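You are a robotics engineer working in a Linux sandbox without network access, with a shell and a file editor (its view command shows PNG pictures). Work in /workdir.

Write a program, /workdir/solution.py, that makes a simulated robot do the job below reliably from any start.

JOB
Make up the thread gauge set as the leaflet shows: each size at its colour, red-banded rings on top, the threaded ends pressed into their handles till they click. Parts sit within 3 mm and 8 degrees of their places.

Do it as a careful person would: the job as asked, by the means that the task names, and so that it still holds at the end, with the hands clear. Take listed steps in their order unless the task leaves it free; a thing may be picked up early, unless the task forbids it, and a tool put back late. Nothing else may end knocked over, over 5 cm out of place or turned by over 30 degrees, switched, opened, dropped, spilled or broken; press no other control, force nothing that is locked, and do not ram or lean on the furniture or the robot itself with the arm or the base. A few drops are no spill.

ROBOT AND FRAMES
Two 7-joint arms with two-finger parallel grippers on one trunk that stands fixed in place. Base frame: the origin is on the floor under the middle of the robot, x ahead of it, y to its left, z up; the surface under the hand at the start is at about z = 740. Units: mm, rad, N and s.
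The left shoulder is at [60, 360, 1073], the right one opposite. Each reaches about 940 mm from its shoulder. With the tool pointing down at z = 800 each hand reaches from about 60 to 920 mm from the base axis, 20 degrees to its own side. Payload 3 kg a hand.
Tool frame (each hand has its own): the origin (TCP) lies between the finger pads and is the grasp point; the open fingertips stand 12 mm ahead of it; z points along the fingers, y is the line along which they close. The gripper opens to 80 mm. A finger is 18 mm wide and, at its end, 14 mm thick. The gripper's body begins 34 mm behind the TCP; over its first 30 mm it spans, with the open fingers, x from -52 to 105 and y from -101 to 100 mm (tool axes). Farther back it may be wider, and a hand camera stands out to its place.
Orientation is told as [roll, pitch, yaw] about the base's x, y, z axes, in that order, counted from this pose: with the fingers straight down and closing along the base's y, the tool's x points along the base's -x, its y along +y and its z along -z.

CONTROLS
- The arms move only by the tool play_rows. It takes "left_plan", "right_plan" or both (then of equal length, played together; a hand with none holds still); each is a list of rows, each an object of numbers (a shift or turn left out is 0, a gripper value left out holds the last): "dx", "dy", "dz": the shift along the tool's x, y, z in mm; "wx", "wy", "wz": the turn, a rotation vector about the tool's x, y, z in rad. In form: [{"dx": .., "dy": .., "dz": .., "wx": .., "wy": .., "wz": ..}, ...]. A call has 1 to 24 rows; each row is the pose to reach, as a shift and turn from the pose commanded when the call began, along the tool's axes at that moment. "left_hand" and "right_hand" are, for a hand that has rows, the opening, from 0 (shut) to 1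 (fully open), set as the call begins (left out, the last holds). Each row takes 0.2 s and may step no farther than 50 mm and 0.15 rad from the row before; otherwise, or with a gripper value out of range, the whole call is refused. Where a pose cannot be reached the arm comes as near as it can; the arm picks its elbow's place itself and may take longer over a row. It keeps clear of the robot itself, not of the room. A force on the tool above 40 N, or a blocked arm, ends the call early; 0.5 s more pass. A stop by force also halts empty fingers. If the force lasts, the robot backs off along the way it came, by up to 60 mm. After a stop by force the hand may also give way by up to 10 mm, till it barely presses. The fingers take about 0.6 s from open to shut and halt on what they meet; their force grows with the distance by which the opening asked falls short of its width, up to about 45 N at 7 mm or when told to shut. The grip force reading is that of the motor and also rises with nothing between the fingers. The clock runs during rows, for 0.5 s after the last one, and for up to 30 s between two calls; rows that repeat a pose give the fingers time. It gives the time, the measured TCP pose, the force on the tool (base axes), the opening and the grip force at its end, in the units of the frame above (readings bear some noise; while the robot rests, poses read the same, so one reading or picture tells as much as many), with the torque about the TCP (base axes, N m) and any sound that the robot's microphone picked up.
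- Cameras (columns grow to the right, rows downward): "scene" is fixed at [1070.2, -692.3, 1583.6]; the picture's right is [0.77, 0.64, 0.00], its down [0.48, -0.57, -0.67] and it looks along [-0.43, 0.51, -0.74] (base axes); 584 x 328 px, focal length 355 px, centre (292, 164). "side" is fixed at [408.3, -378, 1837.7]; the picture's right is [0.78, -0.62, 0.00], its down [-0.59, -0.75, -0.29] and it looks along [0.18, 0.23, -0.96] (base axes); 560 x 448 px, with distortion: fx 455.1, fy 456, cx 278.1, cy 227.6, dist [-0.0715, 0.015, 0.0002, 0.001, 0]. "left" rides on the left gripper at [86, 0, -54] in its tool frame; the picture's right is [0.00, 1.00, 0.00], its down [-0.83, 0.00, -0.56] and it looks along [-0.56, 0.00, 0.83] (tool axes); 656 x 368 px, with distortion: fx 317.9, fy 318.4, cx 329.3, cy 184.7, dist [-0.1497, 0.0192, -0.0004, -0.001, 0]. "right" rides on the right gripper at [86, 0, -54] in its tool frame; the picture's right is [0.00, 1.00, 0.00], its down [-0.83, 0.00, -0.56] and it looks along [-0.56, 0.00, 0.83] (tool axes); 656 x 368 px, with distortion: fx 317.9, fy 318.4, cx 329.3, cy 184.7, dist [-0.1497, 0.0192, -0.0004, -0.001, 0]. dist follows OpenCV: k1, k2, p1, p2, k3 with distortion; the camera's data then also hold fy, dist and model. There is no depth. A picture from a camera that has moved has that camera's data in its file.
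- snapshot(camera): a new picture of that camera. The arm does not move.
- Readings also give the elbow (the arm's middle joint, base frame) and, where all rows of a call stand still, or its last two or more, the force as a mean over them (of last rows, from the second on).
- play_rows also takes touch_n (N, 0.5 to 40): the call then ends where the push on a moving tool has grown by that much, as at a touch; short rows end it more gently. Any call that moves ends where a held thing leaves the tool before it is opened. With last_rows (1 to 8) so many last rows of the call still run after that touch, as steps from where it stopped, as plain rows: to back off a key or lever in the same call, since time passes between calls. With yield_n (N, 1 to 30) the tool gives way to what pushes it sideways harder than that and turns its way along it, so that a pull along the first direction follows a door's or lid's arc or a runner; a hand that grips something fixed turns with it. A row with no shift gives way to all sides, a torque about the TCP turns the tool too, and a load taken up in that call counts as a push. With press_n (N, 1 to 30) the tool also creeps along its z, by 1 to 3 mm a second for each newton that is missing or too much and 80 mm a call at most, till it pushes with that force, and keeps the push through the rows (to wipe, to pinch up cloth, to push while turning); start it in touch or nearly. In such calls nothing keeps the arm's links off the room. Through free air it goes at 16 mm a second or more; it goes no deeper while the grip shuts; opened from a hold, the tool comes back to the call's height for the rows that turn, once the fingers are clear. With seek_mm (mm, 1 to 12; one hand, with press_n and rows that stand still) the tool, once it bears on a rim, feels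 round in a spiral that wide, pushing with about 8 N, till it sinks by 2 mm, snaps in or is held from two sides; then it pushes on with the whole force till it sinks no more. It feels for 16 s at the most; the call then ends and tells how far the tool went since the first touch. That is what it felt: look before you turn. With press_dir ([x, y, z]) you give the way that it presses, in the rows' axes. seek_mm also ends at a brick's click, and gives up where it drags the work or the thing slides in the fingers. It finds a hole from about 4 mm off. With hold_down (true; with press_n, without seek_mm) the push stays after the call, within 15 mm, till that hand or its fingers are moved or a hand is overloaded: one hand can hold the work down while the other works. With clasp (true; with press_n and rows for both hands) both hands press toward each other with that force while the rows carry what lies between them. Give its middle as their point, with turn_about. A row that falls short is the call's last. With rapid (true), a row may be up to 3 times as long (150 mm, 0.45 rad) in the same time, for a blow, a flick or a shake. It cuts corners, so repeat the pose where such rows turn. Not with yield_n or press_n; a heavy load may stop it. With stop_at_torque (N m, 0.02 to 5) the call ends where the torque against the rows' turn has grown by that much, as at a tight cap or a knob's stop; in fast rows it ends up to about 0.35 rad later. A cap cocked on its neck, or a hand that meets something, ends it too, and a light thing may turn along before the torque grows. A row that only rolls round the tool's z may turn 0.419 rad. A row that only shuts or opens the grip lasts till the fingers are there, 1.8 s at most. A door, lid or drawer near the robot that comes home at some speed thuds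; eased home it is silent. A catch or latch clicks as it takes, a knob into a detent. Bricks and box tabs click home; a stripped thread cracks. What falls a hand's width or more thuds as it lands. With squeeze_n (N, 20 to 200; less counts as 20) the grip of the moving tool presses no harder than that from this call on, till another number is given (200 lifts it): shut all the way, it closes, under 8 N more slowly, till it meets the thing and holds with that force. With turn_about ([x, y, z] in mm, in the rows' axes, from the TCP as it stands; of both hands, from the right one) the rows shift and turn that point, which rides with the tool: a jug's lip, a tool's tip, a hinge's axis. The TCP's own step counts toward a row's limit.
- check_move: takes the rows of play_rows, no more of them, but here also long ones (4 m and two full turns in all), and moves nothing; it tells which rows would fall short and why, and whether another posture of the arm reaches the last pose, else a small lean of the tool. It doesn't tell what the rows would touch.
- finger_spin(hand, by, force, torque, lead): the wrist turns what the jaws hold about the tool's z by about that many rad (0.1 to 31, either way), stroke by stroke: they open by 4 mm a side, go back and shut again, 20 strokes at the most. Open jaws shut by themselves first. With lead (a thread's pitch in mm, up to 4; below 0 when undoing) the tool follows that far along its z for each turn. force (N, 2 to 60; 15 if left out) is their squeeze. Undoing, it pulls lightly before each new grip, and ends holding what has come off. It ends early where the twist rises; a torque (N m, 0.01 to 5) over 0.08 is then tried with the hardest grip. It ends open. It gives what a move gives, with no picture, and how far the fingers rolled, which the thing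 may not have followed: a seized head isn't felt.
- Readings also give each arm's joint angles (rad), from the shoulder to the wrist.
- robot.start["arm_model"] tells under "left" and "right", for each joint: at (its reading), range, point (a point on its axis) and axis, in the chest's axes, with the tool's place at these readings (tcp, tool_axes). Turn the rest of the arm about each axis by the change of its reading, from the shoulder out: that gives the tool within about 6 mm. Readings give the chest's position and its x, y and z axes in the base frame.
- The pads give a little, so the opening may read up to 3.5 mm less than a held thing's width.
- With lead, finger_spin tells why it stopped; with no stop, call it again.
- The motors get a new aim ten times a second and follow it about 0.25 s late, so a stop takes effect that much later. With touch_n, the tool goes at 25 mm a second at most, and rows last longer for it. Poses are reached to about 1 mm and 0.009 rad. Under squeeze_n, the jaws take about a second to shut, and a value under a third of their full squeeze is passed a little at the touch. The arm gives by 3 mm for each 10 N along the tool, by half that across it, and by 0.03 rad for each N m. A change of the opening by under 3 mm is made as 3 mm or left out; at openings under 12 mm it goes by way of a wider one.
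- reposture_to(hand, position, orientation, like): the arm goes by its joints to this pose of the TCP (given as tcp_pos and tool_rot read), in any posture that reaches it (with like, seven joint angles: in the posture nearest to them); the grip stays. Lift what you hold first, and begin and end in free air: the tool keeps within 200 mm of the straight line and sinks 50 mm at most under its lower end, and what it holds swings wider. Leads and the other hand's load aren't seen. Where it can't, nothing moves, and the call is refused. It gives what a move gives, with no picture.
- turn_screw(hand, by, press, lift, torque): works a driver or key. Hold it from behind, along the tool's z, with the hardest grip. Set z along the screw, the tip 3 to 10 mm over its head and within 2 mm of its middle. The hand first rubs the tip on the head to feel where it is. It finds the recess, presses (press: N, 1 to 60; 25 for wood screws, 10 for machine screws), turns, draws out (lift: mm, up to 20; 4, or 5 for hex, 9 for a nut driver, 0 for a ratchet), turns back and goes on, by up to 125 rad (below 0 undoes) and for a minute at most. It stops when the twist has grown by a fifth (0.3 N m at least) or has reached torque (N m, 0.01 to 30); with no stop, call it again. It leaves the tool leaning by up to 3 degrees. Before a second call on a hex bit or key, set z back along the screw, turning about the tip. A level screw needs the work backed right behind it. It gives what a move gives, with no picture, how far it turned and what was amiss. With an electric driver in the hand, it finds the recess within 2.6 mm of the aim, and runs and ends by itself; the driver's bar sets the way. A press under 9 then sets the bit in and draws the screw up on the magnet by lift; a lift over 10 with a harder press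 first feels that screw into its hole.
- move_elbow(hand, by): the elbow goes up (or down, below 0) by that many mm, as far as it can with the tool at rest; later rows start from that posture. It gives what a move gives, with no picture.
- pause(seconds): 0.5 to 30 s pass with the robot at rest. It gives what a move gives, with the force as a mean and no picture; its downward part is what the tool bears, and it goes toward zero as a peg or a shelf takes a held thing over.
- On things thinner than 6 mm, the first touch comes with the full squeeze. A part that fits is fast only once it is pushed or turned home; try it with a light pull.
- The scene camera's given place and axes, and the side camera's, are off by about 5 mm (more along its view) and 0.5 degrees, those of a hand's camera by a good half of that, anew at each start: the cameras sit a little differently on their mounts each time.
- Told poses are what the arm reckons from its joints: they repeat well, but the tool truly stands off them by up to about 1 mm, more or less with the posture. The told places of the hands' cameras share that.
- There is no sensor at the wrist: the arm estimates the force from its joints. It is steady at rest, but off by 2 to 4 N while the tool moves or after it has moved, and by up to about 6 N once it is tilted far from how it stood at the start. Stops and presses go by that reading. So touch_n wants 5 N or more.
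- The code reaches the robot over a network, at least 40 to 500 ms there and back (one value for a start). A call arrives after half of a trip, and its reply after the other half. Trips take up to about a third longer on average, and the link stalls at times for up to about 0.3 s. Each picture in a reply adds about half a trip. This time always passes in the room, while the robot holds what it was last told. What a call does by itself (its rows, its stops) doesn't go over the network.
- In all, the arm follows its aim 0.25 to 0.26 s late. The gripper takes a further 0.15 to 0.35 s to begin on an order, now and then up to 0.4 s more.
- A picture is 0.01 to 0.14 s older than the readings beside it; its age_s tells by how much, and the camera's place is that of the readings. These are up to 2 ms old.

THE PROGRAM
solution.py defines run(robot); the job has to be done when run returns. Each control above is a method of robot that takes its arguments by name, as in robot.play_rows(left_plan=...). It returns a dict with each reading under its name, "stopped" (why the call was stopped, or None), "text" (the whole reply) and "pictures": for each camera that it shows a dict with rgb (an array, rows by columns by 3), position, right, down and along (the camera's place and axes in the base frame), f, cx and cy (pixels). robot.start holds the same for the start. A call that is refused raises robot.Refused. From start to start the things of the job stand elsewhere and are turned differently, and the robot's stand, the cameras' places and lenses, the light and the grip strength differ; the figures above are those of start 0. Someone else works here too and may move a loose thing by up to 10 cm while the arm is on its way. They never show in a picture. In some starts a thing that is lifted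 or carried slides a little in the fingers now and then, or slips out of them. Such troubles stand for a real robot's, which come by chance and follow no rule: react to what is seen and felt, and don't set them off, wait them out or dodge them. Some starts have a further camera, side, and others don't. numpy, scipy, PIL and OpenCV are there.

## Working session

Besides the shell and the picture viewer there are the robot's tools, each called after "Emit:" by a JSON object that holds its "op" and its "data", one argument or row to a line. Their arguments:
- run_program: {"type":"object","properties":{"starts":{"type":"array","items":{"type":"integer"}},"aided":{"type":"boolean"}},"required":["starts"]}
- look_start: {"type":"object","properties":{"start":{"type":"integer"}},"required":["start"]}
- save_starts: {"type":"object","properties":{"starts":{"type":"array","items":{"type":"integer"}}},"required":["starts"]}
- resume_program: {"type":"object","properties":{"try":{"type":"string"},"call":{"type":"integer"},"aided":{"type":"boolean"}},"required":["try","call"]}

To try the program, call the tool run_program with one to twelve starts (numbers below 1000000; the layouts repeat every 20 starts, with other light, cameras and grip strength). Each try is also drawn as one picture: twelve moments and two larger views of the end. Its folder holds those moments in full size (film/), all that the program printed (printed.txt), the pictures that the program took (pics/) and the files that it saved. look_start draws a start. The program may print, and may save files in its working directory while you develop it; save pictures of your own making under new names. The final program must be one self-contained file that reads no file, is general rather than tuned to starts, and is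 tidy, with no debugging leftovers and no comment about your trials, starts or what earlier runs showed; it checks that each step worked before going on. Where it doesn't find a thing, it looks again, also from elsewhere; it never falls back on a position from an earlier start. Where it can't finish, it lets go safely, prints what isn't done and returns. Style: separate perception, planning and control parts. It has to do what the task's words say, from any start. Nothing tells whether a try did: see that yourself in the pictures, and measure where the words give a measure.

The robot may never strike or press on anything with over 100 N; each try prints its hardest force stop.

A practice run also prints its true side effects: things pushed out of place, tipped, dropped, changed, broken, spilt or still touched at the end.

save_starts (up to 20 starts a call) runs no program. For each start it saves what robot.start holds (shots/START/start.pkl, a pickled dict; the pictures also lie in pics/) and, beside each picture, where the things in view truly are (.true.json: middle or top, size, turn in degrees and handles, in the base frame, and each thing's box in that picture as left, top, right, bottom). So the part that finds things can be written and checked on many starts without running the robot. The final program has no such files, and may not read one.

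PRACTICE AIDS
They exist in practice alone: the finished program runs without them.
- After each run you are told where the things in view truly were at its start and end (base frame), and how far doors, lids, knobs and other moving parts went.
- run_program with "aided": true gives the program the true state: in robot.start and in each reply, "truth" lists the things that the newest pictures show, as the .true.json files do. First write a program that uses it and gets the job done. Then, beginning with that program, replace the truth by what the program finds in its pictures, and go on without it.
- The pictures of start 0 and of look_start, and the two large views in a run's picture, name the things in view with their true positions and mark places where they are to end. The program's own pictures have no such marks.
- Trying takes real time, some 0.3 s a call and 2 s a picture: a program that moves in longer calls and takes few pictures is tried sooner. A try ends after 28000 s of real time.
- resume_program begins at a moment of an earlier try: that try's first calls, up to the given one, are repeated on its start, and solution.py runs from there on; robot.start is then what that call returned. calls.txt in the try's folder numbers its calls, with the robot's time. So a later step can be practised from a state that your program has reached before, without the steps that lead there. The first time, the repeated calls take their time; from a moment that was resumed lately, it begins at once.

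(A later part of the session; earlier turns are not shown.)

View /workdir/runs/031_start63/film.png

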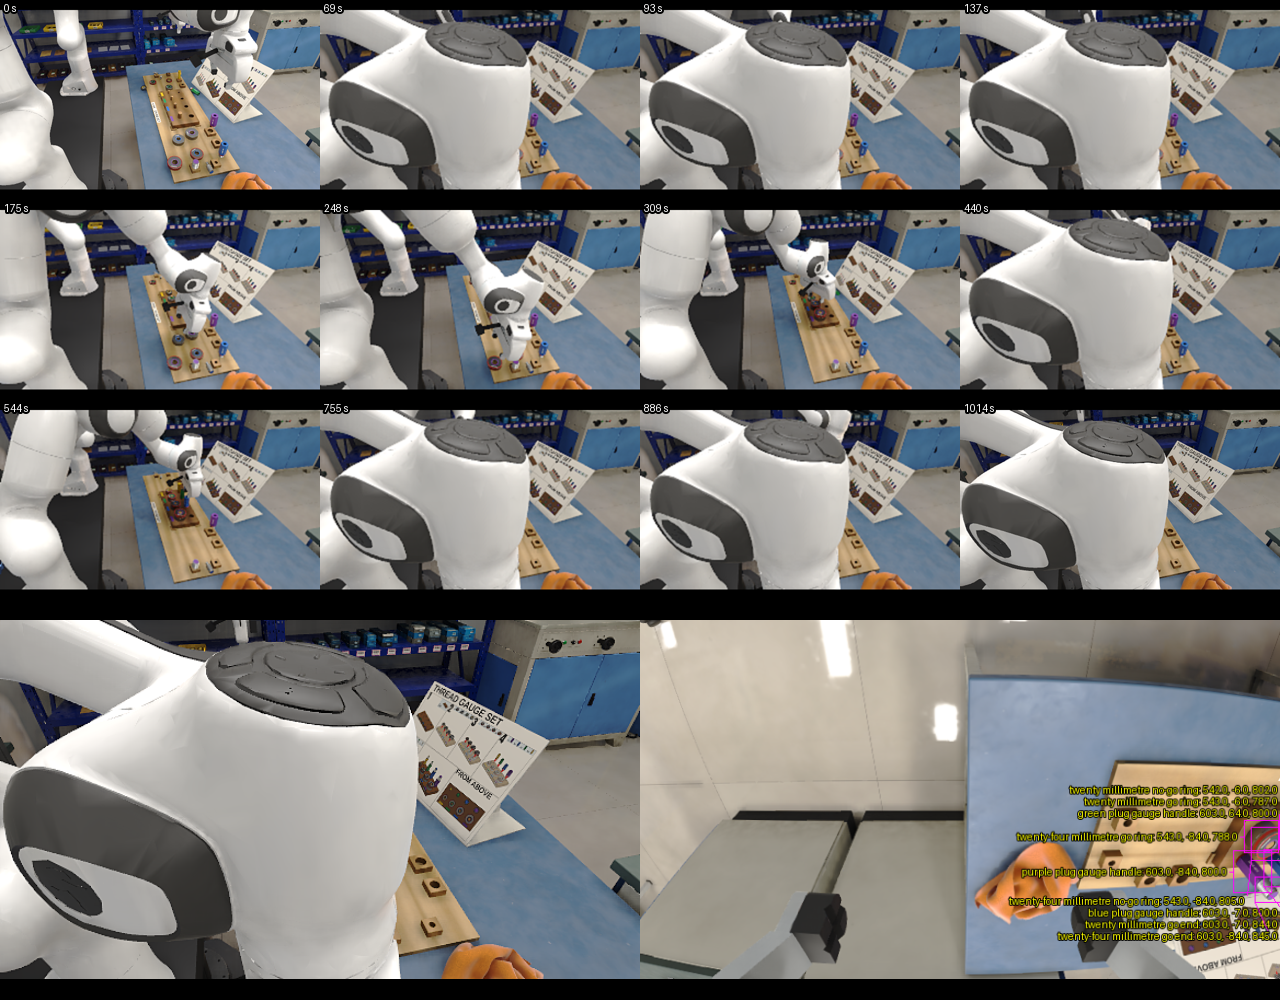

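Emit:
{"op": "run_program", "data": {
  "starts": [74,75,76,78],
  "aided": false
}}

```text
start 74: the program ran to its end; ended at 732 s after 407 calls; force stops 0; side effects: none; picture: runs/032_start74/film.png
truly, at the start (base frame, mm): twelve millimetre go ring middle [348.0, 115.0, 747.0], turned 10.0 degrees; twelve millimetre no-go ring middle [551.0, 188.0, 757.0], turned 128.0 degrees; yellow plug gauge handle middle [605.0, 190.0, 791.0], turned -90.0 degrees; sixteen millimetre go ring middle [506.0, 111.0, 760.0], turned 49.0 degrees; sixteen millimetre no-go ring middle [432.0, 203.0, 758.0], turned -90.0 degrees; green plug gauge handle middle [635.0, 65.0, 789.0], turned -94.0 degrees; twenty millimetre go ring middle [367.0, -315.0, 757.0], turned -118.0 degrees; twenty millimetre no-go ring middle [492.0, -389.0, 758.0], turned 4.0 degrees; blue plug gauge handle middle [654.0, -337.0, 777.0], turned -15.0 degrees; twenty-four millimetre go ring middle [518.0, -285.0, 762.0], turned -90.0 degrees; twenty-four millimetre no-go ring middle [406.0, -434.0, 759.0], turned 71.0 degrees; purple plug gauge handle middle [605.0, -290.0, 791.0], turned -90.0 degrees; twelve millimetre go end middle [593.0, 284.0, 758.0], turned -180.0 degrees; sixteen millimetre go end middle [480.0, 223.0, 760.0], turned -161.0 degrees; twenty millimetre go end middle [520.0, -450.0, 762.0], turned 169.0 degrees; twenty-four millimetre go end middle [470.0, -450.0, 776.0], turned -90.0 degrees
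truly, at the end (base frame, mm): twelve millimetre go ring middle [493.0, 28.0, 785.0], turned 9.0 degrees; twelve millimetre no-go ring middle [493.0, 27.0, 797.0], turned 127.0 degrees; yellow plug gauge handle middle [553.0, 28.0, 800.0], turned -89.0 degrees; sixteen millimetre go ring middle [493.0, -36.0, 786.0], turned 49.0 degrees; sixteen millimetre no-go ring middle [492.0, -35.0, 800.0], turned -91.0 degrees; green plug gauge handle middle [553.0, -35.0, 800.0], turned -90.0 degrees; twenty millimetre go ring middle [492.0, -106.0, 787.0], turned -121.0 degrees; twenty millimetre no-go ring middle [492.0, -107.0, 802.0], turned 4.0 degrees; blue plug gauge handle middle [552.0, -106.0, 800.0], turned 30.0 degrees; twenty-four millimetre go ring middle [492.0, -184.0, 788.0], turned -90.0 degrees; twenty-four millimetre no-go ring middle [492.0, -184.0, 805.0], turned 70.0 degrees; purple plug gauge handle middle [552.0, -184.0, 800.0], turned -90.0 degrees; twelve millimetre go end middle [553.0, 28.0, 842.0], turned -110.0 degrees; sixteen millimetre go end middle [553.0, -35.0, 844.0], turned 41.0 degrees; twenty millimetre go end middle [552.0, -106.0, 844.0], turned -60.0 degrees; twenty-four millimetre go end middle [552.0, -184.0, 845.0], turned -90.0 degrees
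The set is made up.

start 75: the program ran to its end; ended at 761 s after 399 calls; force stops 0; side effects: none; picture: runs/032_start75/film.png
truly, at the start (base frame, mm): twelve millimetre go ring middle [417.0, 113.0, 754.0], turned 145.0 degrees; twelve millimetre no-go ring middle [587.0, 232.0, 757.0], turned -63.0 degrees; yellow plug gauge handle middle [655.0, 240.0, 791.0], turned -90.0 degrees; sixteen millimetre go ring middle [547.0, 158.0, 760.0], turned -141.0 degrees; sixteen millimetre no-go ring middle [380.0, 236.0, 746.0], turned 32.0 degrees; green plug gauge handle middle [624.0, 179.0, 789.0], turned 178.0 degrees; twenty millimetre go ring middle [395.0, -182.0, 749.0], turned 75.0 degrees; twenty millimetre no-go ring middle [568.0, -323.0, 758.0], turned -90.0 degrees; blue plug gauge handle middle [634.0, -349.0, 789.0], turned 105.0 degrees; twenty-four millimetre go ring middle [568.0, -235.0, 762.0], turned -90.0 degrees; twenty-four millimetre no-go ring middle [450.0, -322.0, 759.0], turned -22.0 degrees; purple plug gauge handle middle [655.0, -240.0, 791.0], turned -90.0 degrees; twelve millimetre go end middle [555.0, 359.0, 758.0], turned 160.0 degrees; sixteen millimetre go end middle [472.0, 341.0, 760.0], turned -141.0 degrees; twenty millimetre go end middle [565.0, -419.0, 762.0], turned 33.0 degrees; twenty-four millimetre go end middle [520.0, -400.0, 776.0], turned -90.0 degrees
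truly, at the end (base frame, mm): twelve millimetre go ring middle [541.0, 78.0, 785.0], turned 153.0 degrees; twelve millimetre no-go ring middle [540.0, 78.0, 797.0], turned -78.0 degrees; yellow plug gauge handle middle [601.0, 78.0, 800.0], turned -90.0 degrees; sixteen millimetre go ring middle [541.0, 15.0, 786.0], turned -142.0 degrees; sixteen millimetre no-go ring middle [541.0, 14.0, 800.0], turned 33.0 degrees; green plug gauge handle middle [601.0, 14.0, 800.0], turned 90.0 degrees; twenty millimetre go ring middle [541.0, -56.0, 787.0], turned 75.0 degrees; twenty millimetre no-go ring middle [540.0, -57.0, 802.0], turned -104.0 degrees; blue plug gauge handle middle [601.0, -57.0, 800.0], turned 150.0 degrees; twenty-four millimetre go ring middle [541.0, -134.0, 788.0], turned -90.0 degrees; twenty-four millimetre no-go ring middle [541.0, -134.0, 805.0], turned -22.0 degrees; purple plug gauge handle middle [601.0, -134.0, 800.0], turned -90.0 degrees; twelve millimetre go end middle [601.0, 78.0, 842.0], turned 66.0 degrees; sixteen millimetre go end middle [601.0, 14.0, 843.0], turned 12.0 degrees; twenty millimetre go end middle [601.0, -57.0, 844.0], turned -21.0 degrees; twenty-four millimetre go end middle [601.0, -134.0, 845.0], turned -88.0 degrees
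The set is made up.

start 76: the program ran to its end; ended at 1641 s after 874 calls; force stops 0; side effects: none; picture: runs/032_start76/film.png
truly, at the start (base frame, mm): twelve millimetre go ring middle [554.0, 62.0, 759.0], turned 46.0 degrees; twelve millimetre no-go ring middle [659.0, 137.0, 757.0], turned -68.0 degrees; yellow plug gauge handle middle [705.0, 140.0, 791.0], turned -90.0 degrees; sixteen millimetre go ring middle [618.0, 65.0, 760.0], turned -90.0 degrees; sixteen millimetre no-go ring middle [476.0, 132.0, 757.0], turned 3.0 degrees; green plug gauge handle middle [777.0, -6.0, 760.0], turned -100.0 degrees; twenty millimetre go ring middle [453.0, -343.0, 755.0], turned -122.0 degrees; twenty millimetre no-go ring middle [618.0, -423.0, 758.0], turned -90.0 degrees; blue plug gauge handle middle [696.0, -454.0, 789.0], turned -143.0 degrees; twenty-four millimetre go ring middle [618.0, -335.0, 762.0], turned -90.0 degrees; twenty-four millimetre no-go ring middle [532.0, -423.0, 759.0], turned -90.0 degrees; purple plug gauge handle middle [705.0, -340.0, 791.0], turned -90.0 degrees; twelve millimetre go end middle [674.0, 254.0, 758.0], turned 178.0 degrees; sixteen millimetre go end middle [546.0, 222.0, 760.0], turned -15.0 degrees; twenty millimetre go end middle [609.0, -489.0, 762.0], turned -92.0 degrees; twenty-four millimetre go end middle [527.0, -642.0, 752.0], turned -78.0 degrees
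truly, at the end (base frame, mm): twelve millimetre go ring middle [593.0, -23.0, 785.0], turned 45.0 degrees; twelve millimetre no-go ring middle [593.0, -23.0, 797.0], turned -39.0 degrees; yellow plug gauge handle middle [653.0, -23.0, 800.0], turned -90.0 degrees; sixteen millimetre go ring middle [592.0, -85.0, 786.0], turned -91.0 degrees; sixteen millimetre no-go ring middle [593.0, -86.0, 800.0], turned 9.0 degrees; green plug gauge handle middle [653.0, -85.0, 800.0], turned 151.0 degrees; twenty millimetre go ring middle [592.0, -157.0, 787.0], turned -125.0 degrees; twenty millimetre no-go ring middle [593.0, -157.0, 802.0], turned -90.0 degrees; blue plug gauge handle middle [652.0, -157.0, 800.0], turned -150.0 degrees; twenty-four millimetre go ring middle [592.0, -234.0, 788.0], turned -90.0 degrees; twenty-four millimetre no-go ring middle [592.0, -235.0, 805.0], turned -90.0 degrees; purple plug gauge handle middle [652.0, -234.0, 800.0], turned -90.0 degrees; twelve millimetre go end middle [653.0, -23.0, 842.0], turned 48.0 degrees; sixteen millimetre go end middle [653.0, -85.0, 843.0], turned -176.0 degrees; twenty millimetre go end middle [652.0, -157.0, 844.0], turned 25.0 degrees; twenty-four millimetre go end middle [561.0, -306.0, 774.0], turned -57.0 degrees
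M24 end: it slipped out of the fingers.
M24 end: the fingers shut on 24 mm instead of 13 mm.
M24 end: the fingers shut on 1 mm instead of 24 mm.
M24 end: the fingers shut on 1 mm instead of 24 mm.
M24 end: the fingers shut on 1 mm instead of 24 mm.
M24 end: the fingers shut on 1 mm instead of 24 mm.
M24 end: the fingers shut on 1 mm instead of 24 mm.
M24 end: it wasn't found.
M24 end: it wasn't found.
M24 end: the fingers shut on 1 mm instead of 24 mm.
Not done: M24 end.

start 78: the program ran to its end; ended at 863 s after 470 calls; force stops 0; side effects: none; picture: runs/032_start78/film.png
truly, at the start (base frame, mm): twelve millimetre go ring middle [432.0, 63.0, 759.0], turned -9.0 degrees; twelve millimetre no-go ring middle [543.0, 156.0, 757.0], turned -7.0 degrees; yellow plug gauge handle middle [655.0, 140.0, 791.0], turned -90.0 degrees; sixteen millimetre go ring middle [561.0, 88.0, 760.0], turned 131.0 degrees; sixteen millimetre no-go ring middle [385.0, 146.0, 746.0], turned 100.0 degrees; green plug gauge handle middle [620.0, 66.0, 789.0], turned -161.0 degrees; twenty millimetre go ring middle [447.0, -354.0, 761.0], turned -133.0 degrees; twenty millimetre no-go ring middle [591.0, -453.0, 758.0], turned -32.0 degrees; blue plug gauge handle middle [757.0, -420.0, 752.0], turned 124.0 degrees; twenty-four millimetre go ring middle [568.0, -335.0, 762.0], turned -90.0 degrees; twenty-four millimetre no-go ring middle [410.0, -462.0, 754.0], turned 72.0 degrees; purple plug gauge handle middle [729.0, -330.0, 754.0], turned 94.0 degrees; twelve millimetre go end middle [563.0, 239.0, 758.0], turned -65.0 degrees; sixteen millimetre go end middle [484.0, 242.0, 760.0], turned -92.0 degrees; twenty millimetre go end middle [568.0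, -526.0, 762.0], turned -95.0 degrees; twenty-four millimetre go end middle [520.0, -500.0, 776.0], turned -90.0 degrees
truly, at the end (base frame, mm): twelve millimetre go ring middle [541.0, -22.0, 785.0], turned -8.0 degrees; twelve millimetre no-go ring middle [542.0, -23.0, 797.0], turned -7.0 degrees; yellow plug gauge handle middle [602.0, -22.0, 800.0], turned -90.0 degrees; sixteen millimetre go ring middle [542.0, -86.0, 786.0], turned 114.0 degrees; sixteen millimetre no-go ring middle [542.0, -85.0, 800.0], turned 103.0 degrees; green plug gauge handle middle [602.0, -86.0, 800.0], turned -150.0 degrees; twenty millimetre go ring middle [542.0, -156.0, 787.0], turned -132.0 degrees; twenty millimetre no-go ring middle [542.0, -156.0, 802.0], turned -34.0 degrees; blue plug gauge handle middle [603.0, -156.0, 800.0], turned -30.0 degrees; twenty-four millimetre go ring middle [542.0, -234.0, 788.0], turned -105.0 degrees; twenty-four millimetre no-go ring middle [542.0, -235.0, 805.0], turned 73.0 degrees; purple plug gauge handle middle [602.0, -235.0, 800.0], turned -150.0 degrees; twelve millimetre go end middle [602.0, -22.0, 842.0], turned 72.0 degrees; sixteen millimetre go end middle [602.0, -86.0, 843.0], turned 34.0 degrees; twenty millimetre go end middle [603.0, -156.0, 844.0], turned -58.0 degrees; twenty-four millimetre go end middle [602.0, -235.0, 846.0], turned -90.0 degrees
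M24 handle: it slipped out of the fingers.
M12 end: it slipped out of the fingers.
The set is made up.
```

```bash
cd /workdir && cmp solution.py v/ctx9a.py && echo same; ls runs/032_start76 runs/032_start76/film; ls runs/032_start76/pics | tail -8; grep -nE "#.*(start|trial|run [0-9])|open\(|imwrite|truth|pickle" solution.py | head
```

```text
same
runs/032_start76:
calls.txt
film
film.png
pics
printed.txt
solution.py

runs/032_start76/film:
00_0s.png
01_69s.png
02_124s.png
03_181s.png
04_252s.png
05_390s.png
06_544s.png
07_831s.png
08_977s.png
09_1144s.png
10_1406s.png
11_1641s.png
924_left.json
924_left.png
927_left.json
927_left.png
931_right.json
931_right.png
933_right.json
933_right.png
1365:    def is_open(self, tools, gap, load=NO_LOAD):
1714:    costs[~terrain.is_open(tools, 80)] = np.inf
1722:    return tools[np.argmax(terrain.is_open(tools, gap, load) | (lifts == lifts[-1]))]
1746:        if terrain.is_open(way_across(arm, waypoints), gap, load).all():
```

View /workdir/runs/032_start76/film.png

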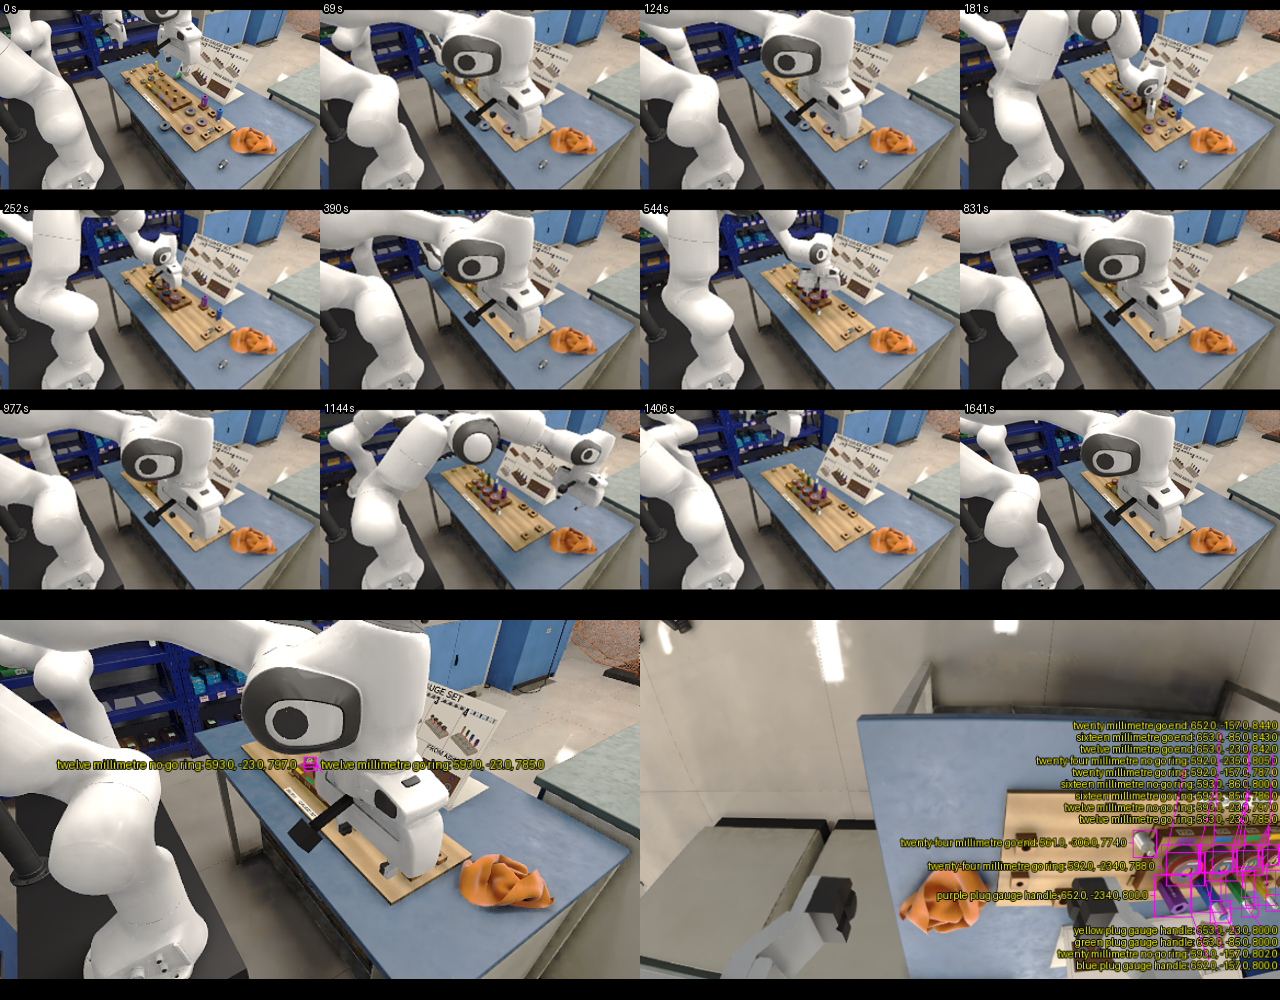

